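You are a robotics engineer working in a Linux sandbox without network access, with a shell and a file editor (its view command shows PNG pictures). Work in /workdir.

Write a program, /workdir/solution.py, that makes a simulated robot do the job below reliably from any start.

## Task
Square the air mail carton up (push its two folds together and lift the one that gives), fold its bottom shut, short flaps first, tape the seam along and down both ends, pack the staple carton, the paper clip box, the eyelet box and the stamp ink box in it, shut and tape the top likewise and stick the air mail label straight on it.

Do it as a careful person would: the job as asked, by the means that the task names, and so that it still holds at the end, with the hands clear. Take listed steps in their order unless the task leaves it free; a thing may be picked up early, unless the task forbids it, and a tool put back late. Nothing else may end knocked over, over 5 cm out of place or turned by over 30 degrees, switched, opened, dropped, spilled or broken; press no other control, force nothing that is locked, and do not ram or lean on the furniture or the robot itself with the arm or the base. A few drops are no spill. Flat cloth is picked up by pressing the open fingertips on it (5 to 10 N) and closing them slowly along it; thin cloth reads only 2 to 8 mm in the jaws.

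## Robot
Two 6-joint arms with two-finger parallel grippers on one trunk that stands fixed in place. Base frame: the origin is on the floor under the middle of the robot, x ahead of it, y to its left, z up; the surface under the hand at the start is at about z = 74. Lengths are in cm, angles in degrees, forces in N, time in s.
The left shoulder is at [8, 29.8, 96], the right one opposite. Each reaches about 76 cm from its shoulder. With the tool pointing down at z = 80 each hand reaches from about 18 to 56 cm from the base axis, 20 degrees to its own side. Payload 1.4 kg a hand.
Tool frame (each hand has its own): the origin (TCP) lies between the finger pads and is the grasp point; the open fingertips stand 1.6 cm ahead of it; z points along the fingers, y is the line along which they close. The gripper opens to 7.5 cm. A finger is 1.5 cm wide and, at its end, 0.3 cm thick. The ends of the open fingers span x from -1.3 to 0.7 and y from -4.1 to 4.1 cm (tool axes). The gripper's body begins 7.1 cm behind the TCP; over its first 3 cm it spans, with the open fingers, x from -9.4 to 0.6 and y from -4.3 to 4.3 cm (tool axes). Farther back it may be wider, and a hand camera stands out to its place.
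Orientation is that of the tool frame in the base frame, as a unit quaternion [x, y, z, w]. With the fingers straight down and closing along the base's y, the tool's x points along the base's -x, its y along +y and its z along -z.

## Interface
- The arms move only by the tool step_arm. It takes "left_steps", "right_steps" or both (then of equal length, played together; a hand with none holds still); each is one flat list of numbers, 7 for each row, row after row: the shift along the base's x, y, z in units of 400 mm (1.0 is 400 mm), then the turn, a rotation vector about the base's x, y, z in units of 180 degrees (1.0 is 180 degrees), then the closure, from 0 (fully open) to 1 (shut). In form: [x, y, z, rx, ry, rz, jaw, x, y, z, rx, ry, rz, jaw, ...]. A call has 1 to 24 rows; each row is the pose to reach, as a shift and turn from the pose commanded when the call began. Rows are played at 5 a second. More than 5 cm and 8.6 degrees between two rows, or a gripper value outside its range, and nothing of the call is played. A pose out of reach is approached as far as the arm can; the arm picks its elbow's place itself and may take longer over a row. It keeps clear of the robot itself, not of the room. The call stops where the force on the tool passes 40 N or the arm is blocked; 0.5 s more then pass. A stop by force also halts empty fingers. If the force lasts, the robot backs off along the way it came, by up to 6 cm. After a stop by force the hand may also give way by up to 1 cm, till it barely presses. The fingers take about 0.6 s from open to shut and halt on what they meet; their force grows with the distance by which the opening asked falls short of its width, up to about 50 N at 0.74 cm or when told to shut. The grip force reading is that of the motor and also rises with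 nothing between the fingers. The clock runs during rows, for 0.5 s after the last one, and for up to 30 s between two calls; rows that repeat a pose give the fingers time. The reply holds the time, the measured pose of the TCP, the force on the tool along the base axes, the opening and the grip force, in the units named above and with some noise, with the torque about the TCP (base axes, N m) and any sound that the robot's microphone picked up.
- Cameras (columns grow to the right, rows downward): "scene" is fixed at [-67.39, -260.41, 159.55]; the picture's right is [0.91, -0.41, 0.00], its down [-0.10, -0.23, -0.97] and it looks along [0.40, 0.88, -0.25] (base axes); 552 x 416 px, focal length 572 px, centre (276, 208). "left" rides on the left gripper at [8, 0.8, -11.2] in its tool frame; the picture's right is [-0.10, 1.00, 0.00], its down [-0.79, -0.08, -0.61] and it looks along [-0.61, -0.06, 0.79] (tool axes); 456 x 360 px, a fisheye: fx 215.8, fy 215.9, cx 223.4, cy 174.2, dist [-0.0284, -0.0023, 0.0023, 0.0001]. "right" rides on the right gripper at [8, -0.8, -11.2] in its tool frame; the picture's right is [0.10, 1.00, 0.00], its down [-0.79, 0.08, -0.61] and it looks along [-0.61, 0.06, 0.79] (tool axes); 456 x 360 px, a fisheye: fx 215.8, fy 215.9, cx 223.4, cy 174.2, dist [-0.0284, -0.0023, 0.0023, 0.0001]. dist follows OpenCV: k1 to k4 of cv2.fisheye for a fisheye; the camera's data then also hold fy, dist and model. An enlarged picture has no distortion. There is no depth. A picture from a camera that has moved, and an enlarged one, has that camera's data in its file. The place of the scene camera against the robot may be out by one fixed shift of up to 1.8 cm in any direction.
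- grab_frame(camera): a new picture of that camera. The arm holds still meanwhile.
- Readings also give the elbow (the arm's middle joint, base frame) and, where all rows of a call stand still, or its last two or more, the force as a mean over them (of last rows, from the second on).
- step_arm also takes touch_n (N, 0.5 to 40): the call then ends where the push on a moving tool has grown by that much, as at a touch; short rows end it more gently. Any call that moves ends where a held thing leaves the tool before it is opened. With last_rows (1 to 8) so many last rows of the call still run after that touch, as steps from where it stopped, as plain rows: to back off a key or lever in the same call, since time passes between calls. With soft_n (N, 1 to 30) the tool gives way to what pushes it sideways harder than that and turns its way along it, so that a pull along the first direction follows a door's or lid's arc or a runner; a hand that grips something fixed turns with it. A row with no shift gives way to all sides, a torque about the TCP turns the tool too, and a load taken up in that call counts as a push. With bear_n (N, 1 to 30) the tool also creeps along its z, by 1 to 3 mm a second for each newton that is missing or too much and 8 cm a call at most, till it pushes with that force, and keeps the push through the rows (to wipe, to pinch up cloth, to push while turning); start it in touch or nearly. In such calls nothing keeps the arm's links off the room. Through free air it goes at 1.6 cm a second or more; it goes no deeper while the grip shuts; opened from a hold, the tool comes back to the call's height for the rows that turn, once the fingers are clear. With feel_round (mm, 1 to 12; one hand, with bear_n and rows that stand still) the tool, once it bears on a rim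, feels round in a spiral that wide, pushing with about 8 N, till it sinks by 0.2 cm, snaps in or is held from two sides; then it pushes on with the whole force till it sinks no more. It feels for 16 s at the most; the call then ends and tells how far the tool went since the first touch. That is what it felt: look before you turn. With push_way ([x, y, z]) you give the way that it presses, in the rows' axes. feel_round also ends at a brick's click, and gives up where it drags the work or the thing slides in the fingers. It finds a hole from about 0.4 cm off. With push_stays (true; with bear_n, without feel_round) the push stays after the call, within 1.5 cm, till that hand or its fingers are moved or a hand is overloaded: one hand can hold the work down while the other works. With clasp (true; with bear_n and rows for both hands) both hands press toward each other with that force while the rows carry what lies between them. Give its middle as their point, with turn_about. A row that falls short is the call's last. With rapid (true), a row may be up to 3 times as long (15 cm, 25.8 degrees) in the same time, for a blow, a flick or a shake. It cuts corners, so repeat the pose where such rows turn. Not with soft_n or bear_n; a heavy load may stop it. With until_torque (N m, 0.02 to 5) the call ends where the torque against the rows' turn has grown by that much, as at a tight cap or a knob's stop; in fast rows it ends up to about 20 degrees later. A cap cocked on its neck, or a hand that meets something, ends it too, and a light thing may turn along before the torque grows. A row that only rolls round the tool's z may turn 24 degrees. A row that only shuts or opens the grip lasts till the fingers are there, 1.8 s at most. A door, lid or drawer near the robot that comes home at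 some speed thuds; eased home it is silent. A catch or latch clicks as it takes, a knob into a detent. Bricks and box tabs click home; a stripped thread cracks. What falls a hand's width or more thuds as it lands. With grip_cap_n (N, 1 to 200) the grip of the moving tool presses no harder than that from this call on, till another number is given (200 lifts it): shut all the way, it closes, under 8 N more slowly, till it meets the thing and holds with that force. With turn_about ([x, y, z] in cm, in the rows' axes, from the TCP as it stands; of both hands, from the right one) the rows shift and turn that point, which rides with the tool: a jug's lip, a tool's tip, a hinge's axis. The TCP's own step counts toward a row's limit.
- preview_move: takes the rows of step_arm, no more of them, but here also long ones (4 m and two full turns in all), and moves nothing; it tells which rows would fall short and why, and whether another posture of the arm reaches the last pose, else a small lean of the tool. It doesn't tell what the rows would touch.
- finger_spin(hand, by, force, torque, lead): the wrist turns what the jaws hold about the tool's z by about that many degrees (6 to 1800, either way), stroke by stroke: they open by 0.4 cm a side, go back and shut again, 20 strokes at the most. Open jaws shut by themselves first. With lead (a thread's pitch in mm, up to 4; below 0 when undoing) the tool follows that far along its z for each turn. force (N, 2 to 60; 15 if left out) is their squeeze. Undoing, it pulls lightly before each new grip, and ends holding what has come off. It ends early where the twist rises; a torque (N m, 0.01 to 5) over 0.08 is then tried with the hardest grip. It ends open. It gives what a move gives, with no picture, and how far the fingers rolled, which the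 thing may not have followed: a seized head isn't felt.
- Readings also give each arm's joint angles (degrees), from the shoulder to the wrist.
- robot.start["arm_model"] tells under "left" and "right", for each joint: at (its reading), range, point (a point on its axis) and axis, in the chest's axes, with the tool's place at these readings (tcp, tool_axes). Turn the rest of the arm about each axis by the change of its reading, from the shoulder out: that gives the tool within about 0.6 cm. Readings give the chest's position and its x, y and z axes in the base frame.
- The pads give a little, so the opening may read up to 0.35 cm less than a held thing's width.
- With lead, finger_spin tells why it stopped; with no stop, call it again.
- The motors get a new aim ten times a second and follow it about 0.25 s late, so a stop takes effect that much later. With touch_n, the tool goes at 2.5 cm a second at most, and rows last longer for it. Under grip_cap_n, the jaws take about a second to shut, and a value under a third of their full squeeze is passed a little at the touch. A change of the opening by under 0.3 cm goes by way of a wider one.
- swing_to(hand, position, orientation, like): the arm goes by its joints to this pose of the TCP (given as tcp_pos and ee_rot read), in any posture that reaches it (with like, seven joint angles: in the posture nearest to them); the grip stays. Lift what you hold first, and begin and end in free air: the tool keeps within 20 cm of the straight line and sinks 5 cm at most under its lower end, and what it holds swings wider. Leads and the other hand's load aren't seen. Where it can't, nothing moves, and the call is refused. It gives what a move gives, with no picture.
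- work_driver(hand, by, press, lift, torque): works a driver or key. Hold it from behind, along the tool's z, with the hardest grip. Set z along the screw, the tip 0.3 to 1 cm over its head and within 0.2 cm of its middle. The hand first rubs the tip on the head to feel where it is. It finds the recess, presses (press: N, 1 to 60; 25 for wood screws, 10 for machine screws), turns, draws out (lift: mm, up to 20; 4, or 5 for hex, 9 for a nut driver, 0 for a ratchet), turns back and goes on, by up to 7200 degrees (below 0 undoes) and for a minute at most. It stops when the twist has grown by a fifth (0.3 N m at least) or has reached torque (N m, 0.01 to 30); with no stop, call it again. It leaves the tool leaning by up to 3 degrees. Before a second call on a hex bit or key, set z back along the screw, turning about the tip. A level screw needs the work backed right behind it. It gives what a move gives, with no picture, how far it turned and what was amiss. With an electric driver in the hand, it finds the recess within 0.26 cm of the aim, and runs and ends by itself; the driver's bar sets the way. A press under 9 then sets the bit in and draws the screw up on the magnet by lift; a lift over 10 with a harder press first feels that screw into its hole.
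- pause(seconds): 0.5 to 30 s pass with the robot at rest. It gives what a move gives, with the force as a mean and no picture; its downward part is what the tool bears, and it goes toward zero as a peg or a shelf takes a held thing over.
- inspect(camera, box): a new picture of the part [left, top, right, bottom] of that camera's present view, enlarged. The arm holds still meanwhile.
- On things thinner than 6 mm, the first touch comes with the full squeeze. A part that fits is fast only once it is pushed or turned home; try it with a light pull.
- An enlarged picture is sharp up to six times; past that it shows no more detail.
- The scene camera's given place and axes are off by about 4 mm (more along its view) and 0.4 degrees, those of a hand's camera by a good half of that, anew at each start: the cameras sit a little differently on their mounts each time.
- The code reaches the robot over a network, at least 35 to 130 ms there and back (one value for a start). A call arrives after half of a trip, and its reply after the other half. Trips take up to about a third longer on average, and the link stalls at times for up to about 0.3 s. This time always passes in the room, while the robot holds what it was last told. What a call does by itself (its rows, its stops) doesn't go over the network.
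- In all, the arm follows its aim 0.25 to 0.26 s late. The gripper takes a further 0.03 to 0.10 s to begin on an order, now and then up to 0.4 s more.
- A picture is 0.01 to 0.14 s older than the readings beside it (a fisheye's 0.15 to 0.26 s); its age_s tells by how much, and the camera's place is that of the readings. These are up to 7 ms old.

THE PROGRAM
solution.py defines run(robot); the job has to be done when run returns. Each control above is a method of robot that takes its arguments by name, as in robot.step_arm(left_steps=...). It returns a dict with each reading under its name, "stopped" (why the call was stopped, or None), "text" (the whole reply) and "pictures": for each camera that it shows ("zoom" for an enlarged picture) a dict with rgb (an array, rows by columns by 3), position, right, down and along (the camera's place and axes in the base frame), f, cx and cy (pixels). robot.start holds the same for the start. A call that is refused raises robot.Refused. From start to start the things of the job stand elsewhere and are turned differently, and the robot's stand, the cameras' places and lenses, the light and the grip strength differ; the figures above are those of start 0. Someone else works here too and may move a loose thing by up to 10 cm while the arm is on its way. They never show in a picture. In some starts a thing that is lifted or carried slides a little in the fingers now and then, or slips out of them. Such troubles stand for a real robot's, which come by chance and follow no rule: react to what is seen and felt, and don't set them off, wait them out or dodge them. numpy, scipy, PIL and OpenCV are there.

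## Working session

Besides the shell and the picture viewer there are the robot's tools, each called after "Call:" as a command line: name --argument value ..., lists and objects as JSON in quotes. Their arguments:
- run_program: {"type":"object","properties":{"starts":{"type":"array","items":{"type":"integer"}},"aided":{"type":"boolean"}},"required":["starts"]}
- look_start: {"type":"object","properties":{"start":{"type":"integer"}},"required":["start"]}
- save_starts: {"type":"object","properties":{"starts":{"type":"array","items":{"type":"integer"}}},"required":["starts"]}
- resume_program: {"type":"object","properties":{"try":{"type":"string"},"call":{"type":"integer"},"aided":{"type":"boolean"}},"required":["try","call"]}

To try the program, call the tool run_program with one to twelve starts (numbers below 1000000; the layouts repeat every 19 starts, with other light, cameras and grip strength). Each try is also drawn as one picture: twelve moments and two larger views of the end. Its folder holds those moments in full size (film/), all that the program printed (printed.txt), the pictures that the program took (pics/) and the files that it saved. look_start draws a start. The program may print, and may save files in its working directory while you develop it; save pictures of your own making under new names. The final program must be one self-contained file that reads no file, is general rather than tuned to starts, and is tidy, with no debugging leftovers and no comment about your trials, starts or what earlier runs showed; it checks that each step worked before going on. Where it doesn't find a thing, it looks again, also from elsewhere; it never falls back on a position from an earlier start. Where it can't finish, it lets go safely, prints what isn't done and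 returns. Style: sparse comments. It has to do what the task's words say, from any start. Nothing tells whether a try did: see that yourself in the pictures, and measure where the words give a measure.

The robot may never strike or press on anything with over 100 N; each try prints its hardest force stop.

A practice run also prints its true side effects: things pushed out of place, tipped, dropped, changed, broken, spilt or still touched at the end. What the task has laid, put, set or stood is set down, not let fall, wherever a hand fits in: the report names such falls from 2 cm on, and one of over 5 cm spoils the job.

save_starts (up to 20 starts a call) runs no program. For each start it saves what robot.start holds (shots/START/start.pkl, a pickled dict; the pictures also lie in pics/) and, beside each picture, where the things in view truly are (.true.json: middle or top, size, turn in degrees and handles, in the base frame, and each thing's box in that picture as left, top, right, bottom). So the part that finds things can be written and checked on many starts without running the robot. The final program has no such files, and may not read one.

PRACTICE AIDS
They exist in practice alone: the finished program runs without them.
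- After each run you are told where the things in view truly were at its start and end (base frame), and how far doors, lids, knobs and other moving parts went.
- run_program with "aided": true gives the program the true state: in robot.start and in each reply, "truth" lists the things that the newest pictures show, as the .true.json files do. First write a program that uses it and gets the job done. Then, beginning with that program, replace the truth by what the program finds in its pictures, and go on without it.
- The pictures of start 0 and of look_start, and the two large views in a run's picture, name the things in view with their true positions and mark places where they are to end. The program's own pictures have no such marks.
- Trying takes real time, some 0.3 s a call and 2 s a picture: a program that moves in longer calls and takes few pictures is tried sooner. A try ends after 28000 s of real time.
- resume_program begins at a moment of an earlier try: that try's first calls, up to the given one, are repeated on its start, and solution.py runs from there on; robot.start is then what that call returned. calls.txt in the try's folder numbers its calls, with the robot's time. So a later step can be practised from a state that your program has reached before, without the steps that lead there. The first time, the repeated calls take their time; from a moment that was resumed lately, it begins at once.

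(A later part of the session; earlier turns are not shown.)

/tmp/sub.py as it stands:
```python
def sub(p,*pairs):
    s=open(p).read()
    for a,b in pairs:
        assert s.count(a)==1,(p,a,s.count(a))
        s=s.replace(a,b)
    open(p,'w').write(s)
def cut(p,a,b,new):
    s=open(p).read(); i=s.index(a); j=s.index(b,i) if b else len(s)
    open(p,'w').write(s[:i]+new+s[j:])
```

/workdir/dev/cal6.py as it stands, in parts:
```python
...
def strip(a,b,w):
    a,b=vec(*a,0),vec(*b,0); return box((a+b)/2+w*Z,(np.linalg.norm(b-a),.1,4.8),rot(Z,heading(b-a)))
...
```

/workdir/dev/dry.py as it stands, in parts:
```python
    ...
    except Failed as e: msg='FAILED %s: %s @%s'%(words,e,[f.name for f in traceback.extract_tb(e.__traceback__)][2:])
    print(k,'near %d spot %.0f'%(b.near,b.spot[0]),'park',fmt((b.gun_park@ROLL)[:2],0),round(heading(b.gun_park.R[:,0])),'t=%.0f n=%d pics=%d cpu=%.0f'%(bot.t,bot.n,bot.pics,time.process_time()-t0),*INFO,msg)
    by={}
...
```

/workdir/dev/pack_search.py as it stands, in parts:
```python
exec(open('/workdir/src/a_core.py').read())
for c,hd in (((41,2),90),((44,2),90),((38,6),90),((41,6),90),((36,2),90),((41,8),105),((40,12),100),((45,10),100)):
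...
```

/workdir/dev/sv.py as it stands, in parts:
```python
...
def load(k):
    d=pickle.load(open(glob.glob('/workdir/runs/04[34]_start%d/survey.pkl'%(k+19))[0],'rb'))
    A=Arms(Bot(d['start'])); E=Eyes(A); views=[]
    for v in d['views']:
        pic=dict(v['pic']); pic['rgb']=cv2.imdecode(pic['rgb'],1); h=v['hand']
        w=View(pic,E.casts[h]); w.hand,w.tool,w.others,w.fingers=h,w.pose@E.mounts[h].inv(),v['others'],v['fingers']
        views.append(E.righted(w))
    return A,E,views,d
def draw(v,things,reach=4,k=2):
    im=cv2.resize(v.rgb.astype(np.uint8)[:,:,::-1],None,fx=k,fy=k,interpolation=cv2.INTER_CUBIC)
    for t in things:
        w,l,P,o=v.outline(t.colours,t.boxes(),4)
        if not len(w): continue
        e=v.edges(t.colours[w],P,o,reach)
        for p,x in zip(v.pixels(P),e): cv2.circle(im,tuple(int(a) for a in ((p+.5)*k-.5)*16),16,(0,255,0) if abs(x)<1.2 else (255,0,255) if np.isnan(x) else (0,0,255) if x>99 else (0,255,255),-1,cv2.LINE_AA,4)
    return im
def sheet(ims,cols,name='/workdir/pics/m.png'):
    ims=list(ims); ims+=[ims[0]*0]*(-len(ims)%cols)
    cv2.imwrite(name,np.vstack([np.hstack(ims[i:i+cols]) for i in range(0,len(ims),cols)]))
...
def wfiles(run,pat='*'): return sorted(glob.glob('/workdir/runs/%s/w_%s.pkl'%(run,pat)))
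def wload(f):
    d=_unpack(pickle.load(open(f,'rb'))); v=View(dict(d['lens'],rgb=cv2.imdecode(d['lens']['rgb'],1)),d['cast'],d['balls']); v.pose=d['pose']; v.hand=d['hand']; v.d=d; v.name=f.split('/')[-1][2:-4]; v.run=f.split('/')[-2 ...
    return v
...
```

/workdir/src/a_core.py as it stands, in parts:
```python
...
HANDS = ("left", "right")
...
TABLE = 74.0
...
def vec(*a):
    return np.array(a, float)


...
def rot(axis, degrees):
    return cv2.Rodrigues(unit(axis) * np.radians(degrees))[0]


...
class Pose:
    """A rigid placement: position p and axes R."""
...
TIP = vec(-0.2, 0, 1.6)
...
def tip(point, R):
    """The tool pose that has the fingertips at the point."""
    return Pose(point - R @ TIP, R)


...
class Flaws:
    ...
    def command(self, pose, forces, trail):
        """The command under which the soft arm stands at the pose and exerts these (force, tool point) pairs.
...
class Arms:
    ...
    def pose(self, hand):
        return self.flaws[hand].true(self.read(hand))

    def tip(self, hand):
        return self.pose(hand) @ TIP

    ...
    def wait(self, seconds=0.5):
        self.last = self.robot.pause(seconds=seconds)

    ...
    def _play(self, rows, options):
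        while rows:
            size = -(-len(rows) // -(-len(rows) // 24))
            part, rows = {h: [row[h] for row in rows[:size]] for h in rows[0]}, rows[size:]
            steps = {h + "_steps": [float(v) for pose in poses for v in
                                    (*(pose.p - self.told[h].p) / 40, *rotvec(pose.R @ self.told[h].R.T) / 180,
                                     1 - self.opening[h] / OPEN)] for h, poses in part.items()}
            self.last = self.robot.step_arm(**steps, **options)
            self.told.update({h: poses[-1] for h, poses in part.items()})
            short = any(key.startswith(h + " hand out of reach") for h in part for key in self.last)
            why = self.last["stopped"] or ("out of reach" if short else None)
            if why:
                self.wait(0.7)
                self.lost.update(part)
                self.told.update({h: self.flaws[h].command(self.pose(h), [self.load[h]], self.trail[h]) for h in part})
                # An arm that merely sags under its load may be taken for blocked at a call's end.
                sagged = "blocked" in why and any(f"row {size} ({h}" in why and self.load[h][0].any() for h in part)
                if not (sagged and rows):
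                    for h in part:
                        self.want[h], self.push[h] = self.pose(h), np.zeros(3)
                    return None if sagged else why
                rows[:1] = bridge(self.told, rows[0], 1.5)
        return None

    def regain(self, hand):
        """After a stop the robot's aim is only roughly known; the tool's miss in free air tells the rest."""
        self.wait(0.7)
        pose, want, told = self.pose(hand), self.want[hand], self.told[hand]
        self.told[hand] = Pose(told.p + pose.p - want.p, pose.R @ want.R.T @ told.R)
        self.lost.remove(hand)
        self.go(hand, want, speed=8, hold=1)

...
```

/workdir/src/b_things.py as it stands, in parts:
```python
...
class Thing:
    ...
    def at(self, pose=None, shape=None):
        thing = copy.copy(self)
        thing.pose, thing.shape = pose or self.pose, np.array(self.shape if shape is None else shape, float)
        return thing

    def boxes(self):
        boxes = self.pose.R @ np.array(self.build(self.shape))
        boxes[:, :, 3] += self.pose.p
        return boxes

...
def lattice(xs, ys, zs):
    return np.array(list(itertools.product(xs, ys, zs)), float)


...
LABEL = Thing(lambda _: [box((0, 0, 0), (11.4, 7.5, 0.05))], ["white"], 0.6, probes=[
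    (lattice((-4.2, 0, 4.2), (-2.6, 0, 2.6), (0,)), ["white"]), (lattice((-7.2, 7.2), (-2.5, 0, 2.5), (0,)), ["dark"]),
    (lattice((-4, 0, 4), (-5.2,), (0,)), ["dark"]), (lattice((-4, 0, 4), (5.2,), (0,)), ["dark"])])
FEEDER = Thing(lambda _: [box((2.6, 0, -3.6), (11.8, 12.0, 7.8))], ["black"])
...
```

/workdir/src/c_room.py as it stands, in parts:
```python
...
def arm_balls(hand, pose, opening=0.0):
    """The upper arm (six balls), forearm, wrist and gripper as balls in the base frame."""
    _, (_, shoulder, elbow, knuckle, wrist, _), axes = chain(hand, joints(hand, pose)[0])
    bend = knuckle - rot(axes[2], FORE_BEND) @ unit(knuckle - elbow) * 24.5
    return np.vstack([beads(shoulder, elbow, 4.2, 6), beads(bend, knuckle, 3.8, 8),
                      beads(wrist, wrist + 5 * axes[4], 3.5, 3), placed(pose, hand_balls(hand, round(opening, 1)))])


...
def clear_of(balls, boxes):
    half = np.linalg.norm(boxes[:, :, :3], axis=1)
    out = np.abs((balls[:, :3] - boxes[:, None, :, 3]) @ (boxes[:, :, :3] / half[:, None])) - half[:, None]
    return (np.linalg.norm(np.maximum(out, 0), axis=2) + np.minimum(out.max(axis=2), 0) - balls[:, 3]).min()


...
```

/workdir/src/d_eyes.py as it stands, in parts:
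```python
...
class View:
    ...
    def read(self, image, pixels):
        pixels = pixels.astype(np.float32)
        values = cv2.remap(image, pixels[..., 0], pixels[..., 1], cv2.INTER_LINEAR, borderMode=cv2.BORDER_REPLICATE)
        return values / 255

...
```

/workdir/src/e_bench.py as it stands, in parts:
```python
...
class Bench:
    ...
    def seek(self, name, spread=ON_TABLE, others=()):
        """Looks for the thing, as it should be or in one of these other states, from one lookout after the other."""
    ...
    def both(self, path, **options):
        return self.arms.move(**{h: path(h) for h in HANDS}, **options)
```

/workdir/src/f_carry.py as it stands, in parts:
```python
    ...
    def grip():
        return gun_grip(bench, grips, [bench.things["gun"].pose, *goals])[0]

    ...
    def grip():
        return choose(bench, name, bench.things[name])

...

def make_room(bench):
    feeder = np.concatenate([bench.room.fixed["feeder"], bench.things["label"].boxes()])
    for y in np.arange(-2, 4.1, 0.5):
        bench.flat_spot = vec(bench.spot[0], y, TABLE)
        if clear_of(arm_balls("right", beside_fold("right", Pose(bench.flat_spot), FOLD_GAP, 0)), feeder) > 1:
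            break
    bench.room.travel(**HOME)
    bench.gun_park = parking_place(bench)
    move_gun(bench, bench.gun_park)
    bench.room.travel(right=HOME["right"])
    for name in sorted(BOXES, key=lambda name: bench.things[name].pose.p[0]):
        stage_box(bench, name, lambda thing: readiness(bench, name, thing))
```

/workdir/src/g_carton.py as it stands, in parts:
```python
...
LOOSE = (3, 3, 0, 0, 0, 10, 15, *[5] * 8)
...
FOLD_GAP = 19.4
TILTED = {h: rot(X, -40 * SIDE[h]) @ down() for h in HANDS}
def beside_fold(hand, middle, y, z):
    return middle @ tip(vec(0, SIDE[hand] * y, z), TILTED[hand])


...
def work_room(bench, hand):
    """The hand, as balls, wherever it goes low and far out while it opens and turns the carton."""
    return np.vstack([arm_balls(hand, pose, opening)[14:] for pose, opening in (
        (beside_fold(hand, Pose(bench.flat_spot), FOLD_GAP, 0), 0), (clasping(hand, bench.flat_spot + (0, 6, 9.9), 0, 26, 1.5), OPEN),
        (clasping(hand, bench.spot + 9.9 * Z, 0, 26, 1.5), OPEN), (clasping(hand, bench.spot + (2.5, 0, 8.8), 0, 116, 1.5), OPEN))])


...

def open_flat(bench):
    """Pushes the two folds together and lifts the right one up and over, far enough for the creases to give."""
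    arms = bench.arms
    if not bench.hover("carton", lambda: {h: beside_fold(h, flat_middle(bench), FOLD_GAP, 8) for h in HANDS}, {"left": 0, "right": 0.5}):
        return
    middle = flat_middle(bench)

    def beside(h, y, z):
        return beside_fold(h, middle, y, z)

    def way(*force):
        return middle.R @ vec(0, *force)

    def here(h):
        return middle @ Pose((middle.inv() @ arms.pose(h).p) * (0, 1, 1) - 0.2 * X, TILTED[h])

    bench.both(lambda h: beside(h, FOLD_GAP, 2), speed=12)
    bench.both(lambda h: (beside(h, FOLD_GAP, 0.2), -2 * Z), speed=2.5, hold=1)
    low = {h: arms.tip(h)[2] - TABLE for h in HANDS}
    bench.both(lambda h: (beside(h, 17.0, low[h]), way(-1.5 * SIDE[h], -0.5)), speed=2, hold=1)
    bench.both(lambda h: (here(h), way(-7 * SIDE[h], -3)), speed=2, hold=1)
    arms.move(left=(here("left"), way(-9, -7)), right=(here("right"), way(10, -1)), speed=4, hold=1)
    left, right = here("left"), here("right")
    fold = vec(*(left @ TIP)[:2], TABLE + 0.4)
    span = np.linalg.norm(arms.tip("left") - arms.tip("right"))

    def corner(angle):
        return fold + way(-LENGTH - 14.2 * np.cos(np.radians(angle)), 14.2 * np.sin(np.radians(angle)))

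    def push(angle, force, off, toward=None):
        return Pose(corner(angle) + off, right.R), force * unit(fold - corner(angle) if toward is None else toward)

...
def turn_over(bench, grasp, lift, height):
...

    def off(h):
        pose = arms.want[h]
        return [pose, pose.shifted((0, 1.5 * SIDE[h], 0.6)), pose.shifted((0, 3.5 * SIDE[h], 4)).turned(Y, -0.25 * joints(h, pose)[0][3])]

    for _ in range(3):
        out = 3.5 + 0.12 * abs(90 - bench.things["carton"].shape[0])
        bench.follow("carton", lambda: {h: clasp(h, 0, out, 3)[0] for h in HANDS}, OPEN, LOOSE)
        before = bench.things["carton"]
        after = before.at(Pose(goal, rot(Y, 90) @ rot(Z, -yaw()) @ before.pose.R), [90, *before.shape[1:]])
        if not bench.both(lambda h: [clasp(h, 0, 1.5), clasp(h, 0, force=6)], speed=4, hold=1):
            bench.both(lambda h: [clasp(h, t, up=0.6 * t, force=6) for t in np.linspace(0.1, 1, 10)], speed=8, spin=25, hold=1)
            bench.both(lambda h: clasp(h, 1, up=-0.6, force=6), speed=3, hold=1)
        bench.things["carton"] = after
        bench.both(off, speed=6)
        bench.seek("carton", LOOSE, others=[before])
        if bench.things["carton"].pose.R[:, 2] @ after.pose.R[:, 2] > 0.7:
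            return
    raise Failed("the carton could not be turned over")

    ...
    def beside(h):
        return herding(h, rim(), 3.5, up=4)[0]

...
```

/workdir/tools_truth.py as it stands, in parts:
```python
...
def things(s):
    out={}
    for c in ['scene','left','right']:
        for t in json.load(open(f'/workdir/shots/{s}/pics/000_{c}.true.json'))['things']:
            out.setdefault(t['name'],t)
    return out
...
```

```bash
cd /workdir && grep -n "herd" runs/053_start117/log.txt | tail -14 | cut -c1-230; echo; grep "SEE carton" runs/053_start117/log.txt | tail -9 | cut -c1-200; ls runs/053_start119 | tail -22 | tr '\n' ' '; ls runs/053_start119/film; cat src/c_room.py
```

```text
377:[424] ~herd:14 | l (31.5 12.3 85.7) e(0.0 0.2 -0.2) F(1 1 1) w7.5 | r (52.4 -8.6 85.7) e(-0.4 -0.2 -0.3) F(-3 -0 -0) w0.0  bt=90 ft=90 lb=90 lt=93 lw=87 rb=90 rt=93
379:[427] herd:17 | l (32.5 11.2 81.6) e(-0.1 0.1 -0.3) F(0 1 1) w7.5 | r (51.6 -7.3 81.9) e(-0.3 -0.1 -0.1) F(-4 -1 1) w0.0  bt=90 ft=90 lb=90 lt=93 lw=87 rb=90 rt=93
380:[428] herd:18 | l (34.5 10.1 81.7) e(0.4 0.4 -0.2) F(-6 8 -2) w7.5 | r (49.6 -6.1 81.0) e(-0.8 -0.3 -1.0) F(6 -6 1) w0.0  bt=90 ft=90 lb=90 lt=93 lw=87 rb=90 rt=93
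381:[429] herd:19 | l (42.0 13.1 81.7) e(-0.0 -0.1 -0.2) F(-2 5 1) w7.5 | r (41.0 -9.1 80.8) e(-0.9 -0.0 -1.2) F(2 -5 -2) w0.0  bt=90 ft=90 lb=90 lt=93 lw=87 rb=90 rt=93
382:[430] herd:22 | l (42.0 13.0 81.7) e(0.0 -0.1 -0.1) F(-2 6 0) w7.5 | r (41.0 -9.1 80.8) e(-0.9 -0.0 -1.2) F(1 -6 -2) w0.0  bt=90 ft=90 lb=90 lt=93 lw=87 rb=90 rt=93
383:[431] herd:22 | l (42.0 13.0 81.7) e(0.1 -0.1 -0.1) F(-3 5 -1) w7.5 | r (41.0 -9.1 80.8) e(-0.9 -0.0 -1.2) F(2 -5 -3) w0.0  bt=90 ft=90 lb=90 lt=93 lw=87 rb=90 rt=93
384:[432] herd:24 | l (41.9 16.8 85.3) e(-0.1 0.2 -0.5) F(0 -0 -1) w7.5 | r (41.6 -12.7 85.3) e(-0.3 -0.1 -0.7) F(0 -0 -1) w0.0  bt=90 ft=90 lb=90 lt=93 lw=87 rb=90 rt=93
390:[439] ~herd:14 | l (42.9 16.7 85.5) e(-0.1 0.1 -0.3) F(-2 0 -0) w7.5 | r (41.2 -12.8 85.6) e(-0.4 -0.1 -0.4) F(0 -1 1) w0.0  bt=90 ft=90 lb=90 lt=93 lw=87 rb=90 rt=93
392:[442] herd:17 | l (42.7 15.0 81.5) e(-0.0 0.0 -0.3) F(2 1 0) w7.5 | r (41.3 -11.4 81.8) e(-0.4 -0.2 -0.3) F(-0 0 1) w0.0  bt=90 ft=90 lb=90 lt=93 lw=87 rb=90 rt=93
393:[443] herd:18 | l (42.6 13.0 81.4) e(-0.1 -0.0 -0.4) F(0 7 0) w7.5 | r (41.6 -9.0 81.9) e(-0.2 0.2 -0.1) F(-2 -8 -2) w0.0  bt=90 ft=90 lb=90 lt=93 lw=87 rb=90 rt=93
394:[444] herd:19 | l (43.9 13.1 81.7) e(-0.1 -0.0 -0.2) F(-0 8 -0) w7.5 | r (40.6 -8.8 82.0) e(0.6 0.1 -0.1) F(1 -8 2) w0.0  bt=90 ft=90 lb=90 lt=93 lw=87 rb=90 rt=93
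395:[445] herd:22 | l (44.1 13.0 81.7) e(0.2 -0.1 -0.2) F(-0 7 -0) w7.5 | r (40.6 -8.8 82.0) e(0.5 0.1 -0.1) F(1 -7 2) w0.0  bt=90 ft=90 lb=90 lt=93 lw=87 rb=90 rt=93
396:[446] herd:22 | l (44.1 13.0 81.7) e(0.2 -0.1 -0.2) F(0 8 -0) w7.5 | r (40.6 -8.8 82.0) e(0.5 0.1 -0.1) F(0 -6 -0) w0.0  bt=90 ft=90 lb=90 lt=93 lw=87 rb=90 rt=93
397:[447] herd:24 | l (44.6 16.8 85.3) e(0.0 0.2 -0.5) F(0 0 -1) w7.5 | r (39.0 -12.4 85.4) e(-0.4 -0.0 -0.6) F(0 0 -1) w0.0  bt=90 ft=90 lb=90 lt=93 lw=87 rb=90 rt=93

[398] SEE carton (41.8 2.2 79.3) hd 136  0.75/116 shape(87 85 93 82 93 89 94 89 94) ERR(-0.5 0.2 0.1)(0.0 0.2 -1.1)(-0 -5 4 -8 3 -1 1 -1 1)
[423] SEE carton (42.1 2.0 79.3) hd 136  0.92/172 shape(87 88 93 82 93 87 94 88 94) ERR(-0.3 -0.0 0.1)(-0.0 0.1 -1.3)(-0 -2 4 -8 3 -3 0 -2 1)
[423] SEE carton (42.0 2.0 79.3) hd 136  0.91/170 shape(87 88 93 82 93 87 94 87 94) ERR(-0.3 -0.0 0.1)(-0.0 0.1 -1.4)(-0 -2 3 -8 3 -4 0 -3 1)
[426] SEE carton (42.1 2.1 79.3) hd 136  0.79/144 shape(87 86 93 82 93 90 94 89 94) ERR(-0.2 0.0 0.1)(-0.1 0.1 -1.1)(0 -4 3 -8 3 -1 0 -2 1)
[434] SEE carton (42.3 2.2 79.3) hd 87  0.83/176 shape(87 86 93 81 93 89 94 89 94) ERR(-0.1 0.1 0.1)(0.0 0.1 -0.5)(-0 -4 3 -9 3 -1 0 -1 1)
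[441] SEE carton (42.2 2.2 79.3) hd 88  0.85/180 shape(87 85 93 81 93 89 94 89 94) ERR(-0.2 0.1 0.1)(0.0 0.1 -0.3)(0 -5 3 -9 3 -2 0 -1 1)
[449] SEE carton (43.2 2.3 79.3) hd 77  0.75/164 shape(88 86 93 81 93 88 94 88 94) ERR(-0.1 0.1 0.1)(0.0 0.1 -0.7)(0 -4 3 -9 3 -2 0 -2 1)
[463] SEE carton (43.0 2.2 79.3) hd 78  0.91/170 shape(87 86 93 82 93 88 94 90 94) ERR(-0.2 0.0 0.1)(0.1 0.0 -0.5)(-0 -4 3 -8 3 -3 0 -0 1)
[479] SEE carton (43.0 2.2 79.3) hd 78  0.95/187 shape(88 84 93 83 93 88 94 88 93) ERR(-0.2 0.1 0.1)(0.2 0.2 -0.2)(0 -6 3 -7 3 -3 0 -2 1)
w_072_slide_flat_l.pkl w_073_slide_flat_r.pkl w_077_slide_flat_l.pkl w_078_slide_flat_r.pkl w_080_slide_flat_l.pkl w_081_slide_flat_r.pkl w_085_slide_flat_l.pkl w_086_slide_flat_r.pkl w_088_slide_flat_l.pkl w_089_slide_flat_r.pkl w_093_slide_flat_l.pkl w_094_slide_flat_r.pkl w_096_open_flat_l.pkl w_097_open_flat_r.pkl w_112_spy_seek_l.pkl w_113_spy_seek_r.pkl w_115_spy_seek_l.pkl w_116_spy_seek_r.pkl w_118_spy_seek_l.pkl w_119_spy_seek_r.pkl w_121_spy_seek_l.pkl w_122_spy_seek_r.pkl 00_0s.png
01_11s.png
02_35s.png
03_51s.png
04_63s.png
05_80s.png
06_94s.png
07_112s.png
08_127s.png
09_143s.png
10_173s.png
11_183s.png


# ---------------------------------------------------------------- keeping clear of things

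def beads(a, b, radius, count):
    return np.column_stack([np.linspace(a, b, count), np.full(count, radius)])


def placed(pose, balls):
    return np.column_stack([pose @ balls[:, :3], balls[:, 3]])


@functools.cache
def hand_balls(hand, opening):
    """The gripper as balls (x, y, z, radius) in the tool frame; the first six are its camera."""
    balls = [[(8.5, 0.8 * SIDE[hand], -11.9, 1.9)], beads((0, 0, -11.9), (6, 0.8 * SIDE[hand], -11.9), 0.9, 5),
             beads((-4.4, 0, -10), (-4.4, 0, -17), 3.1, 3)]
    for side in (-1, 0, 1):
        balls.append(beads((-7.8, 2.7 * side, -8.3), (-0.9, 2.7 * side, -8.3), 2.0, 3))
    for side in (-1, 1):
        for z, flare, thick, count in ((1.3, -0.9, 0.3, 2), (0, -1.9, 0.5, 2), (-1.5, -3.1, 0.7, 3), (-3, -4.9, 1.4, 4),
                                       (-4.4, -7.5, 2.1, 4), (-6, -9.3, 3.2, 4)):
            y, r = side * (opening + thick) / 2, max(thick / 2, 0.3)
            balls.append(beads((0.65 - r, y, z), (flare + r, y, z), r, count))
    return np.vstack(balls)


def arm_balls(hand, pose, opening=0.0):
    """The upper arm (six balls), forearm, wrist and gripper as balls in the base frame."""
    _, (_, shoulder, elbow, knuckle, wrist, _), axes = chain(hand, joints(hand, pose)[0])
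    bend = knuckle - rot(axes[2], FORE_BEND) @ unit(knuckle - elbow) * 24.5
    return np.vstack([beads(shoulder, elbow, 4.2, 6), beads(bend, knuckle, 3.8, 8),
                      beads(wrist, wrist + 5 * axes[4], 3.5, 3), placed(pose, hand_balls(hand, round(opening, 1)))])


def apart(a, b):
    return (cdist(a[:, :3], b[:, :3]) - a[:, None, 3] - b[:, 3]).min()


def clear_of(balls, boxes):
    half = np.linalg.norm(boxes[:, :, :3], axis=1)
    out = np.abs((balls[:, :3] - boxes[:, None, :, 3]) @ (boxes[:, :, :3] / half[:, None])) - half[:, None]
    return (np.linalg.norm(np.maximum(out, 0), axis=2) + np.minimum(out.max(axis=2), 0) - balls[:, 3]).min()


def by_joints(hand, poses, count):
    """So many poses, evenly spread along the joints' straight way through the given ones."""
    q = np.array([joints(hand, pose)[0] for pose in poses])
    along = np.cumsum([0, *np.abs(np.diff(q, axis=0) * (1, 1, 1, 0.7, 0.6, 0.4)).max(axis=1) + 1e-6])
    marks = np.linspace(0, along[-1], count + 1)[1:]
    return [chain(hand, row)[0] for row in np.column_stack([np.interp(marks, along, column) for column in q.T])]


def facing(hand, yaw, pitch, swing=0.0, roll=0.0):
    """Tool axes: pitched down from the yaw, swung toward the other hand, and rolled."""
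    return rot(Z, yaw) @ rot(Y, pitch) @ rot(Z, -SIDE[hand] * swing) @ frame(X, -Z) @ rot(Z, SIDE[hand] * roll)


def stance(hand, x, y, z, yaw, pitch, swing=0.0, roll=0.0):
    """A pose given for the left hand, mirrored for the right."""
    return Pose((x, SIDE[hand] * y, z), facing(hand, SIDE[hand] * yaw, pitch, swing, roll))


def leaning(yaw, lean, roll=0.0):
    """Tool axes for a hand whose body leans toward the yaw."""
    return down(yaw + 180, lean) @ rot(Z, roll)


HOME = {h: stance(h, 30, 36, 101, 0, 78) for h in HANDS}
FIXTURES = np.array([box((2, 0, 81.5), (28, 90, 7)), box((-7, 0, 110), (14, 14, 50))])
NOTHING = np.zeros((0, 4))


class Room:
    """What stands about, and how the hands get past it."""

    def __init__(self, arms):
        self.arms, self.things = arms, {}
        self.held = {h: NOTHING for h in HANDS}
        self.fixed = {"table": [box((50, 0, 78), (64, 200, 8))], "walls": [box((56, 0, 95), (2, 200, 60), LEANING)]}

    def obstacles(self, but=()):
        boxes = {**self.fixed, **{name: thing.boxes() for name, thing in self.things.items()}}
        return np.concatenate([FIXTURES] + [boxes[name] for name in boxes if name not in but])

    def balls(self, hand, pose, opening=None):
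        opening = self.arms.opening[hand] if opening is None else opening
        return np.vstack([arm_balls(hand, pose, opening), placed(pose, self.held[hand])])

    def gap(self, hand, pose, obstacles, opening=None):
        balls = self.balls(hand, pose, opening)
        return min(clear_of(balls[6:], obstacles), apart(balls[17:], balls[:6]) - 1)

    def ease(self, hand, path, obstacles, opening=None):
        """The least room that the hand has on this path: to things in cm, to its joints' stops in 8 degrees."""
        poses = [w[0] if isinstance(w, tuple) else w for w in path]
        least = min(margin(hand, pose) for pose in poses) / 8
        return least if least < 0 else min(least, *(self.gap(hand, pose, obstacles, opening) for pose in poses))

    def easiest(self, hand, options, path, but=(), opening=None, enough=2.5):
        """The first option whose path has room enough, or else the one with most, and its room."""
        obstacles, best = self.obstacles(but), (None, -np.inf)
        for option in options:
            ease = self.ease(hand, path(option), obstacles, opening)
            if ease > best[1] + 0.05:
                best = option, ease
            if ease >= enough:
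                break
        return best

    def ways(self, hand, goal, opening, slack):
        """Ways to the goal that keep clear of the room, the simplest first."""
        start, obstacles = self.arms.want[hand], self.obstacles()
        ends = [(pose, self.gap(hand, pose, obstacles, opening) - 0.3, margin(hand, pose)) for pose in (start, goal)]
        least = min(8, ends[0][2] - 1, ends[1][2] - 1) - 3 * slack

        def free(pose):
            wanted = min(3.0, *(gap + 0.25 * pose.gap(end)[0] for end, gap, _ in ends)) - slack
            return margin(hand, pose) > least and self.gap(hand, pose, obstacles, opening) > wanted

        def offs(pose):
            near = [pose.shifted(by) for by in (7 * Z, 13 * Z, -7 * pose.R[:, 2], 8 * SIDE[hand] * Y + 5 * Z)]
            return [[]] + [[off] for off in near if all(free(p) for p in by_joints(hand, [pose, off], 3))]

        pairs = [(a, b) for a in offs(start) for b in offs(goal)]
        vias = sorted((a + middle + b for a, b in pairs for middle in ([], [HOME[hand]])), key=len)
        dice = np.random.default_rng(0)
        between = (joints(hand, start)[0] + joints(hand, goal)[0]) / 2
        for k in range(len(vias) + 150):
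            if k >= len(vias):
                a, b = pairs[dice.integers(len(pairs))]
                q = np.clip(between + dice.normal((0, -15, 0, -10, 0, 0), (25, 15, 20, 25, 25, 30)), *LIMITS.T)
                vias.append(a + [chain(hand, q)[0]] + b)
            if all(free(pose) for pose in vias[k]):
                way = by_joints(hand, [start] + vias[k] + [goal], 20)
                if all(free(way[i]) for i in np.argsort(np.arange(20) * 7 % 20)):
                    yield way

    def travel(self, left=None, right=None, opening=None, **options):
        """Takes the hands to these poses through free air, by another way if they are stopped."""
        goals = {h: goal for h, goal in zip(HANDS, (left, right)) if goal is not None}
        asked = opening if isinstance(opening, dict) else {h: opening for h in goals}
        for skip in range(3):
            moves = next(filter(None, (self.route(goals, asked, skip, slack) for slack in (0, 0.8, 1.6, 2.4))), None)
            if not moves:
                raise Failed("there is no free way for the hands")
            if not any(self.arms.move(**paths, opening=asked, **options) for paths in moves):
                for h in goals:
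                    if h in self.arms.lost and not len(self.held[h]):
                        self.arms.regain(h)
                return
        raise Failed("the hands are held up on their way")

    def route(self, goals, asked, skip, slack):
        """The moves, of both hands at once or of one after the other, that keep the arms apart."""
        arms = self.arms
        wide = {h: max(arms.opening[h], asked.get(h) or 0) for h in HANDS}
        finders = {h: itertools.islice(self.ways(h, goals[h], wide[h], slack), skip, None) if h in goals else iter([[arms.want[h]]])
                   for h in HANDS}
        first = {h: self.balls(h, arms.want[h], wide[h]) for h in HANDS}
        last = {h: self.balls(h, goals.get(h, arms.want[h]), wide[h]) for h in HANDS}
        wanted = min(2.5, apart(*first.values()) - 0.3, apart(*last.values()) - 0.3) - slack / 2
        found = {h: [] for h in HANDS}
        for _ in range(12):
            for h in HANDS:
                found[h] += [(way, [self.balls(h, p, wide[h]) for p in way]) for way in itertools.islice(finders[h], 1)]
            for (way_l, balls_l), (way_r, balls_r) in itertools.product(found["left"], found["right"]):
                left, right = {"left": way_l}, {"right": way_r}
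                for moves, pairs in (
                        ([left | right], zip(balls_l, balls_r)),
                        ([left, right], [(b, first["right"]) for b in balls_l] + [(last["left"], b) for b in balls_r]),
                        ([right, left], [(first["left"], b) for b in balls_r] + [(b, last["right"]) for b in balls_l])):
                    if (len(moves) > 1 or len(goals) > 1) and all(apart(a, b) > wanted for a, b in pairs):
                        return [paths for paths in moves if paths.keys() <= goals.keys()]
        return None
```

```bash
cd /workdir && cat > /tmp/t9.py <<'E'
import json,glob,sys
for run,lo in (('052_start117',400),('053_start117',385)):
    print(run)
    for f in sorted(glob.glob('/workdir/runs/%s/pics/*_left.json'%run)):
        n=int(f.split('/')[-1][:3])
        if lo<=n<lo+100: j=json.load(open(f)); print(n,j['position'],j['along'])
E
python3 /tmp/t9.py; grep -h -n "STOP" runs/05[13]_*/log.txt | cut -c1-250 | head -20
```

```text
052_start117
404 [18.98, 36.93, 109.12] [0.7388, -0.382, -0.5552]
407 [39.52, 30.87, 89.87] [0.0437, -0.9786, -0.2011]
416 [19.58, 19.7, 91.95] [0.72, -0.6302, -0.2909]
431 [26.83, 15.54, 97.61] [0.7097, -0.6905, -0.1397]
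438 [25.57, 15.95, 89.6] [0.7048, -0.6861, -0.1802]
466 [20.36, 36.45, 111.69] [0.7403, -0.4997, -0.4498]
469 [23.6, 20.21, 94.28] [0.6169, -0.7699, -0.1631]
478 [44.82, 28.61, 92.14] [-0.1415, -0.9865, -0.0828]
481 [20.39, 36.5, 111.93] [0.7355, -0.5067, -0.4498]
484 [23.59, 27.54, 93.72] [0.4598, -0.8785, -0.1299]
492 [44.78, 28.71, 92.3] [-0.14, -0.9864, -0.086]
495 [20.25, 36.5, 111.81] [0.7382, -0.5027, -0.4497]
498 [22.68, 31.24, 93.8] [0.4208, -0.8971, -0.135]
053_start117
391 [42.33, 30.62, 89.41] [-0.0388, -0.9762, -0.2137]
394 [42.83, 31.54, 93.83] [-0.0246, -0.9758, -0.2172]
402 [19.16, 36.9, 108.59] [0.7356, -0.3839, -0.5581]
405 [19.39, 11.11, 96.17] [0.7225, -0.6914, -0.0075]
413 [19.18, 37.07, 108.72] [0.7338, -0.3852, -0.5597]
416 [45.29, 30.43, 90.54] [-0.1497, -0.9517, -0.2682]
424 [19.73, 19.82, 91.7] [0.7166, -0.6309, -0.2975]
440 [27.34, 15.81, 97.42] [0.7057, -0.6942, -0.142]
446 [26.03, 16.06, 89.45] [0.7069, -0.6845, -0.1783]
472 [19.11, 36.92, 108.64] [0.7351, -0.3841, -0.5587]
475 [21.38, 21.07, 91.67] [0.6777, -0.6786, -0.283]
483 [42.03, 30.78, 89.47] [-0.0321, -0.9763, -0.214]
403:   [454] STOP stopped in row 1 (right hand): the force on the tool passed its limit at 40 N (the readings are from after the stop); the commanded pose is now the me
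54:   [63] STOP stopped in row 4 (left hand): the held thing left the tool; the commanded pose is now the measured one
168:   [190] STOP stopped in row 23 (right hand): the arm was blocked; the commanded pose is now the measured one
181:   [198] STOP stopped in row 20 (right hand): the held thing left the tool; the commanded pose is now the measured one
264:   [311] STOP stopped in row 4 (left hand): the held thing left the tool; the commanded pose is now the measured one
311:   [368] STOP stopped in row 8 (left hand): the held thing left the tool; the commanded pose is now the measured one
152:   [170] STOP stopped in row 24 (right hand): the arm was blocked; the commanded pose is now the measured one
256:   [285] STOP stopped in row 21 (left hand): the held thing left the tool; the commanded pose is now the measured one
```

```bash
cd /workdir && for f in $(grep -l "STOP" runs/051_*/log.txt); do echo $f; python3 - $f <<'E'
import sys,re
L=open(sys.argv[1]).read().split('\n')
for i,l in enumerate(L):
    if 'STOP' in l:
        idle='l' if 'right hand' in l else 'r'
        def e(rng,n):
            o=[]
            for j in rng:
                m=re.search(r'\| %s \([^)]*\) e(\([^)]*\))'%idle,L[j])
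                if m and '~' in L[j]: o.append(m.group(1))
                if len(o)==n: break
            return o
        print('  ',l.strip()[:75],'| idle before',e(range(i,-1,-1),2),'after',e(range(i+1,len(L)),3), L[i+1].split('|')[0] if i+1<len(L) else '')
E
done; grep -n "def dev_run" -A42 src/z_dev.py
```

```text
runs/051_start58/log.txt
   [454] STOP stopped in row 1 (right hand): the force on the tool passed its  | idle before ['(-0.1 0.0 0.1)', '(-0.2 0.1 0.1)'] after ['(-0.0 -0.1 0.0)'] [455] let_go:4 
runs/051_start60/log.txt
   [63] STOP stopped in row 4 (left hand): the held thing left the tool; the c | idle before ['(-0.0 0.2 -0.2)', '(-0.1 0.2 -0.2)'] after ['(0.0 -0.0 -0.5)', '(-0.1 -0.1 -0.4)', '(-0.1 -0.2 -0.7)'] [64] take_up:9 
   [190] STOP stopped in row 23 (right hand): the arm was blocked; the command | idle before ['(-0.1 0.1 0.2)', '(0.2 -0.0 0.2)'] after ['(0.0 0.0 0.0)', '(0.0 0.5 -0.5)', '(0.4 0.1 -0.1)'] [191] ~lay_tape:3 
runs/051_start73/log.txt
   [198] STOP stopped in row 20 (right hand): the held thing left the tool; th | idle before ['(0.0 -0.2 0.0)', '(0.0 -0.1 0.1)'] after ['(0.5 -0.2 0.1)', '(0.5 -0.2 0.0)', '(0.4 -0.3 -0.2)']    [198] heard: thud
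runs/051_start75/log.txt
   [311] STOP stopped in row 4 (left hand): the held thing left the tool; the  | idle before ['(0.2 -0.0 -0.0)', '(0.2 -0.0 -0.0)'] after ['(0.1 -0.0 -0.0)', '(0.1 -0.0 -0.0)', '(0.1 -0.0 -0.0)'] [312] take_up:9 
   [368] STOP stopped in row 8 (left hand): the held thing left the tool; the  | idle before ['(0.1 -0.0 -0.0)', '(0.1 -0.0 -0.0)'] after ['(0.1 -0.0 -0.1)', '(0.1 -0.0 -0.1)', '(0.1 -0.0 -0.1)']    [368] heard: thud
262:def dev_run(robot, last=99, resume=None):
263-    """resume: {start: (run folder, step)}"""
264-    spy, first = Spy(robot), 0
265-    if robot.start["time_s"] > 1:
266-        folder, first = resume[START]
267-        b = restore(spy, "/workdir/runs/%s/cp_%d.pkl" % (folder, first))
268-    else:
269-        b = Bench(spy); SCENE[0] = robot.start["pictures"]["scene"]
270-    BENCH[0] = b
271-    try:
272-        for k, (words, step) in list(enumerate(STEPS))[first:last + 1]:
273-            log("==== %d %s" % (k, words))
274-            step(b)
275-            if k == 0:
276-                log("near", b.near, "ends", b.left_end, b.right_end, "spot", b.spot)
277-                for n in b.things: report(b, n)
278-            if k in (5, 9, 10): snap(middle_of(b.things['carton']) + 2 * Z, 40, 'step%d' % k)
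279-            checkpoint(b, k + 1)
280-        log("FINISHED")
281-    except Exception as e:
282-        log("FAILED", repr(e) if isinstance(e, Failed) else traceback.format_exc())
```

```bash
cd /workdir && cat > /tmp/t9.py <<'E'
exec(open('/workdir/dev/sv.py').read())
lab=LABEL.at(Pose((57.9,-26.3,81.5),rot(Z,-17))); F=FEEDER.at(lab.pose).boxes()
for x,z in ((43.4,77.3),(43.4,74),(42,74),(40,74),(39,74)):
    B=arm_balls('right',tip(vec(x,-17.6,z),TILTED['right']),0.6)
    for nm,o in (('label',lab.boxes()),('feeder',F)):
        c=np.array([clear_of(b[None],o) for b in B]); i=c.argmin(); print(x,z,nm,round(c[i],2),i,B[i],end=' | ')
    print()
v=wload(wfiles('053_start119','097*')[0]); 
sheet([draw(v,[lab,FEEDER.at(lab.pose)]),cv2.resize(cv2.imread('/workdir/runs/053_start119/film/09_143s.png'),(912,720))],2)
E
python3 /tmp/t9.py; grep -n "label\|spot" runs/053_start119/log.txt | head -5 | cut -c1-200; grep -n "open_flat:1[67]" runs/0[45]*/log.txt | grep "open_flat:17" | sed 's/.*runs.//' | awk -F'[(]' '{print $1, $5, $7}' | tail -30 | cut -c1-120
```

```text
43.4 77.3 label -0.11 26 [ 51.   -26.03  83.15   2.  ] | 43.4 77.3 feeder 1.64 26 [ 51.   -26.03  83.15   2.  ] | 
43.4 74 label -0.42 29 [ 51.   -23.96  81.58   2.  ] | 43.4 74 feeder 1.38 26 [ 51.   -26.03  79.85   2.  ] | 
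42 74 label 0.83 26 [ 49.6  -26.03  79.85   2.  ] | 42 74 feeder 2.72 26 [ 49.6  -26.03  79.85   2.  ] | 
40 74 label 2.53 26 [ 47.6  -26.03  79.85   2.  ] | 40 74 feeder 4.0 16 [ 49.2  -29.23  88.04   3.5 ] | 
39 74 label 3.43 26 [ 46.6  -26.03  79.85   2.  ] | 39 74 feeder 4.57 16 [ 48.2  -29.23  88.04   3.5 ] | 
10:near 16.0 ends 75.0 -65.0 spot [42.  2. 74.]
13:[26] SEE label (57.9 -26.5 81.5) hd -16  ERR(-0.0 -0.2 -0.0)(-0.0 0.0 0.8)
045_start54/log.txt:87:[97] open_flat:17 | l  42.8 -21.9 74.6) e -2 1 1) w0.6  
045_start55/log.txt:101:[118] open_flat:17 | l  41.5 -20.7 74.5) e -0 -0 0) w0.6  
048_start59/log.txt:80:[94] open_flat:17 | l  43.5 -22.5 74.3) e -1 0 4) w0.6  
048_start60/log.txt:92:[107] open_flat:17 | l  41.5 -21.4 74.2) e -0 1 4) w0.6  
048_start62/log.txt:79:[91] open_flat:17 | l  42.9 -16.8 74.5) e -1 1 4) w0.6  
048_start64/log.txt:82:[93] open_flat:17 | l  42.5 -21.6 74.5) e -2 0 4) w0.6  
048_start65/log.txt:60:[69] open_flat:17 | l  42.9 -22.2 74.3) e -1 -0 4) w0.6  
048_start67/log.txt:86:[97] open_flat:17 | l  45.0 -21.2 74.3) e -2 0 4) w0.6  
048_start68/log.txt:86:[97] open_flat:17 | l  41.2 -22.0 74.5) e 0 -1 5) w0.6  
048_start69/log.txt:86:[97] open_flat:17 | l  42.2 -21.0 74.4) e -2 -0 6) w0.6  
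048_start70/log.txt:73:[83] open_flat:17 | l  41.1 -20.8 74.4) e -0 -2 4) w0.6  
048_start71/log.txt:78:[93] open_flat:17 | l  43.1 -22.3 74.3) e -2 0 4) w0.6  
048_start72/log.txt:86:[97] open_flat:17 | l  41.4 -22.4 74.2) e 0 -0 4) w0.6  
048_start74/log.txt:98:[113] open_flat:17 | l  41.5 -20.8 74.4) e -2 -1 7) w0.6  
051_start58/log.txt:61:[72] open_flat:17 | l  41.7 -21.6 74.4) e -0 -1 6) w0.6  
051_start60/log.txt:105:[121] open_flat:17 | l  42.4 -21.3 74.2) e -1 -0 6) w0.6  
051_start61/log.txt:60:[69] open_flat:17 | l  42.8 -17.1 74.3) e -2 0 4) w0.6  
051_start62/log.txt:85:[101] open_flat:17 | l  42.9 -16.7 74.5) e 0 -0 4) w0.6  
051_start63/log.txt:86:[97] open_flat:17 | l  33.2 -21.7 74.3) e -2 -1 5) w0.6  
051_start66/log.txt:100:[112] open_flat:17 | l  43.9 -22.6 74.3) e -1 -0 4) w0.6  
051_start69/log.txt:86:[99] open_flat:17 | l  42.0 -21.2 74.4) e -1 -2 5) w0.6  
051_start72/log.txt:86:[97] open_flat:17 | l  41.4 -22.4 74.2) e -3 -0 4) w0.6  
051_start73/log.txt:92:[103] open_flat:17 | l  42.9 -22.1 74.3) e -0 -1 4) w0.6  
051_start75/log.txt:99:[120] open_flat:17 | l  43.3 -22.4 74.2) e -1 0 3) w0.6  
051_start76/log.txt:89:[102] open_flat:17 | l  43.0 -22.4 74.3) e 0 -1 3) w0.6  
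051_start78/log.txt:80:[92] open_flat:17 | l  43.5 -22.3 74.4) e -2 -1 5) w0.6  
053_start115/log.txt:61:[71] open_flat:17 | l  41.3 -21.5 74.4) e -1 -0 5) w0.6  
053_start117/log.txt:92:[105] open_flat:17 | l  42.3 -21.3 74.2) e -0 -2 4) w0.6  
053_start119/log.txt:85:[99] open_flat:17 | l  43.4 -17.6 77.3) e -11 -1 18) w0.7  
053_start120/log.txt:87:[98] open_flat:17 | l  33.4 -21.9 74.3) e -2 0 5) w0.6  
```

View /workdir/pics/m.png

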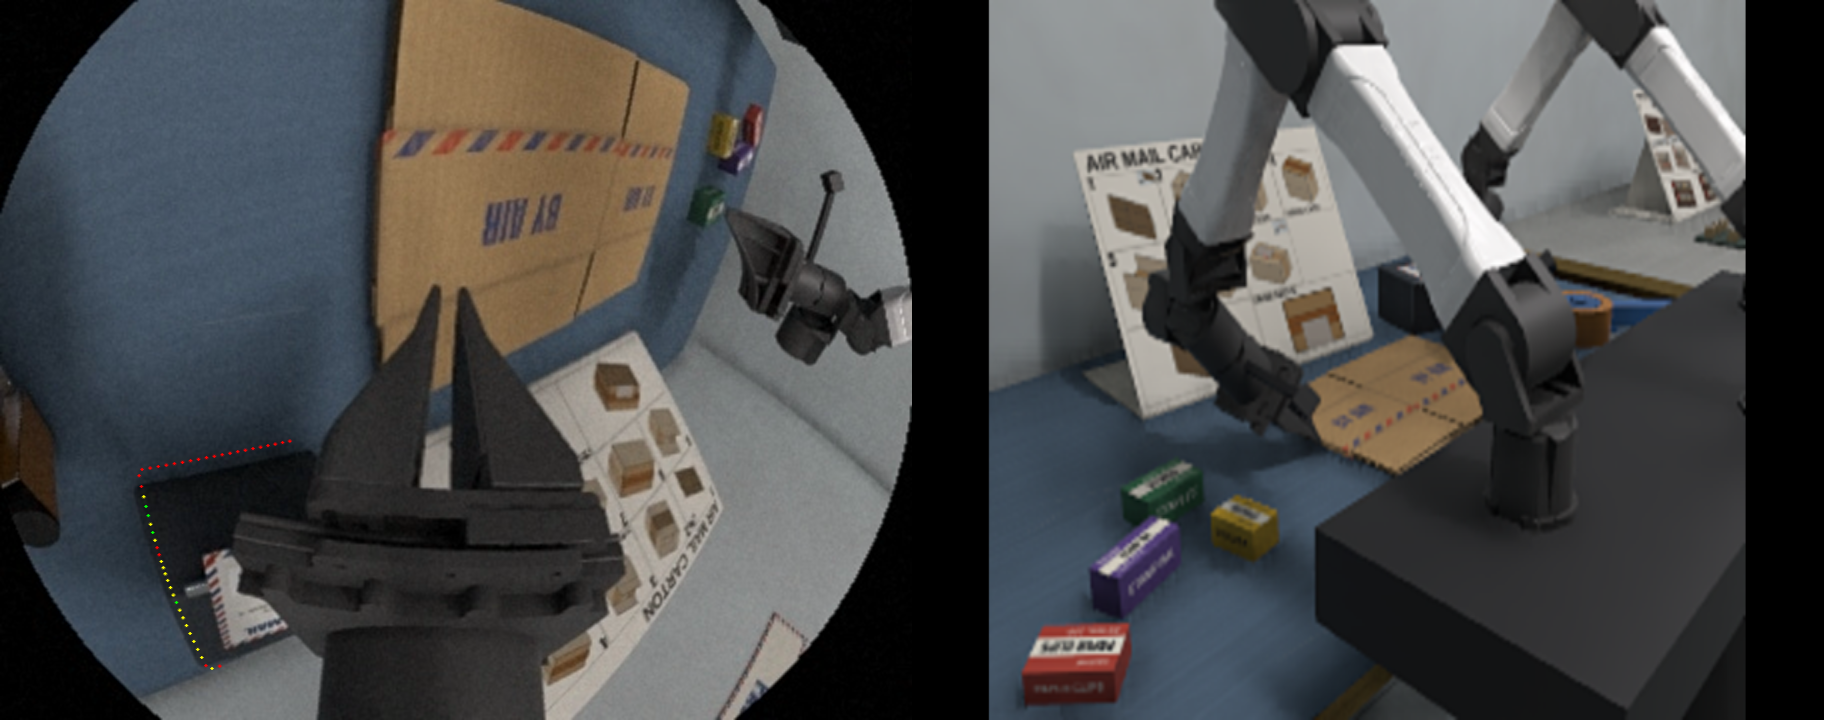

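```bash
cd /workdir && python3 - <<'E'
exec(open('/tmp/sub.py').read())
sub('src/a_core.py',('''                self.wait(0.7)
                self.lost.update(part)
                self.told.update({h: self.flaws[h].command(self.pose(h), [self.load[h]], self.trail[h]) for h in part})
''','''                self.take_stock(HANDS if self.last["stopped"] else part, part)
'''),('''    def regain(self, hand):''','''    def take_stock(self, hands, moved):
        """A stop sets the aim of both arms to where they are, so a hand that was holding something down presses anew."""
        self.wait(0.7)
        self.lost.update(hands)
        self.told.update({h: self.flaws[h].command(self.pose(h), [self.load[h]], self.trail[h]) for h in hands})
        for h in hands:
            if h not in moved and self.push[h].any():
                self.grip(h, self.opening[h])

    def astray(self, hand):
        return hand in self.lost or np.linalg.norm(self.tip(hand) - self.want[hand] @ TIP) > 1.6

    def regain(self, hand):'''),('self.lost.remove(hand)','self.lost.discard(hand)'))
sub('src/c_room.py',('if h in self.arms.lost and not len(self.held[h]):','if self.arms.astray(h) and not len(self.held[h]):'))
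sub('src/f_carry.py',('''def make_room(bench):
    feeder = np.concatenate([bench.room.fixed["feeder"], bench.things["label"].boxes()])
    for y in np.arange(-2, 4.1, 0.5):
        bench.flat_spot = vec(bench.spot[0], y, TABLE)
        if clear_of(arm_balls("right", beside_fold("right", Pose(bench.flat_spot), FOLD_GAP, 0)), feeder) > 1:
            break
''','''def choose_spots(bench):
    """Draws the places for opening the carton and for working on it away from the label feeder as far as need be."""
    feeder, far = np.concatenate([bench.room.fixed["feeder"], bench.things["label"].boxes()]), bench.spot[0]

    def tried(spot):
        bench.spot, bench.flat_spot = vec(spot[0], 2, TABLE), spot
        return min(clear_of(work_room(bench, "right"), feeder), 3) + 0.1 * spot[0] - 0.04 * spot[1]

    tried(max(lattice([x for x in far - np.arange(4) if x == far or x >= bench.near + 13], range(-2, 4), (TABLE,)), key=tried))


def make_room(bench):
    choose_spots(bench)
'''))
sub('src/g_carton.py',('''    low = {h: arms.tip(h)[2] - TABLE for h in HANDS}
''','''    low = {h: arms.tip(h)[2] - TABLE for h in HANDS}
    if max(low.values()) > 1.6:
        bench.both(lambda h: beside(h, FOLD_GAP, 9), speed=8)
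        bench.flat_spot = bench.flat_spot + (-2, 0.5, 0)
        return
'''),('''        open_flat(bench)
        bench.seek("carton", LOOSE)
''','''        before = bench.things["carton"]
        open_flat(bench)
        bench.seek("carton", LOOSE, others=[before])
'''))
E
sed -i "s/spot %.0f/spot %.0f/" dev/dry.py; sed -n 80,120p dev/dry.py
```

```text
for k in map(int,sys.argv[2:]):
    A,E,V,d,F=load2(k); bot=Fake(d['start']); b=BENCH[0]=Bench(bot); worst.clear(); INFO.clear(); t0=time.process_time()
    for n,(p,s) in F.items(): b.things[n]=(FLAT_CARTON if n=='carton' else KINDS[n]).at(p)
    b.map_table(V[:8]); b.arms.want=dict(HOME); msg=''
    try:
        for words,step in STEPS[1:int(sys.argv[1])+1]: step(b)
    except Failed as e: msg='FAILED %s: %s @%s'%(words,e,[f.name for f in traceback.extract_tb(e.__traceback__)][2:])
    print(k,'near %d spot %.0f'%(b.near,b.spot[0]),'park',fmt((b.gun_park@ROLL)[:2],0),round(heading(b.gun_park.R[:,0])),'t=%.0f n=%d pics=%d cpu=%.0f'%(bot.t,bot.n,bot.pics,time.process_time()-t0),*INFO,msg)
    by={}
    if os.environ.get('FROM'): [worst.pop(k) for k in list(worst) if k[0].split(':')[0] in ('open_flat','slide_flat','fold_short','fold_long') and ('arm' in k[1] or 'feeder' in k[1])]
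    for (who,what),v in worst.items(): by.setdefault(who,[]).append('%s %.1f'%(what,v))
    if by: print('    '+'; '.join(w+': '+', '.join(v) for w,v in by.items()),flush=True)
```

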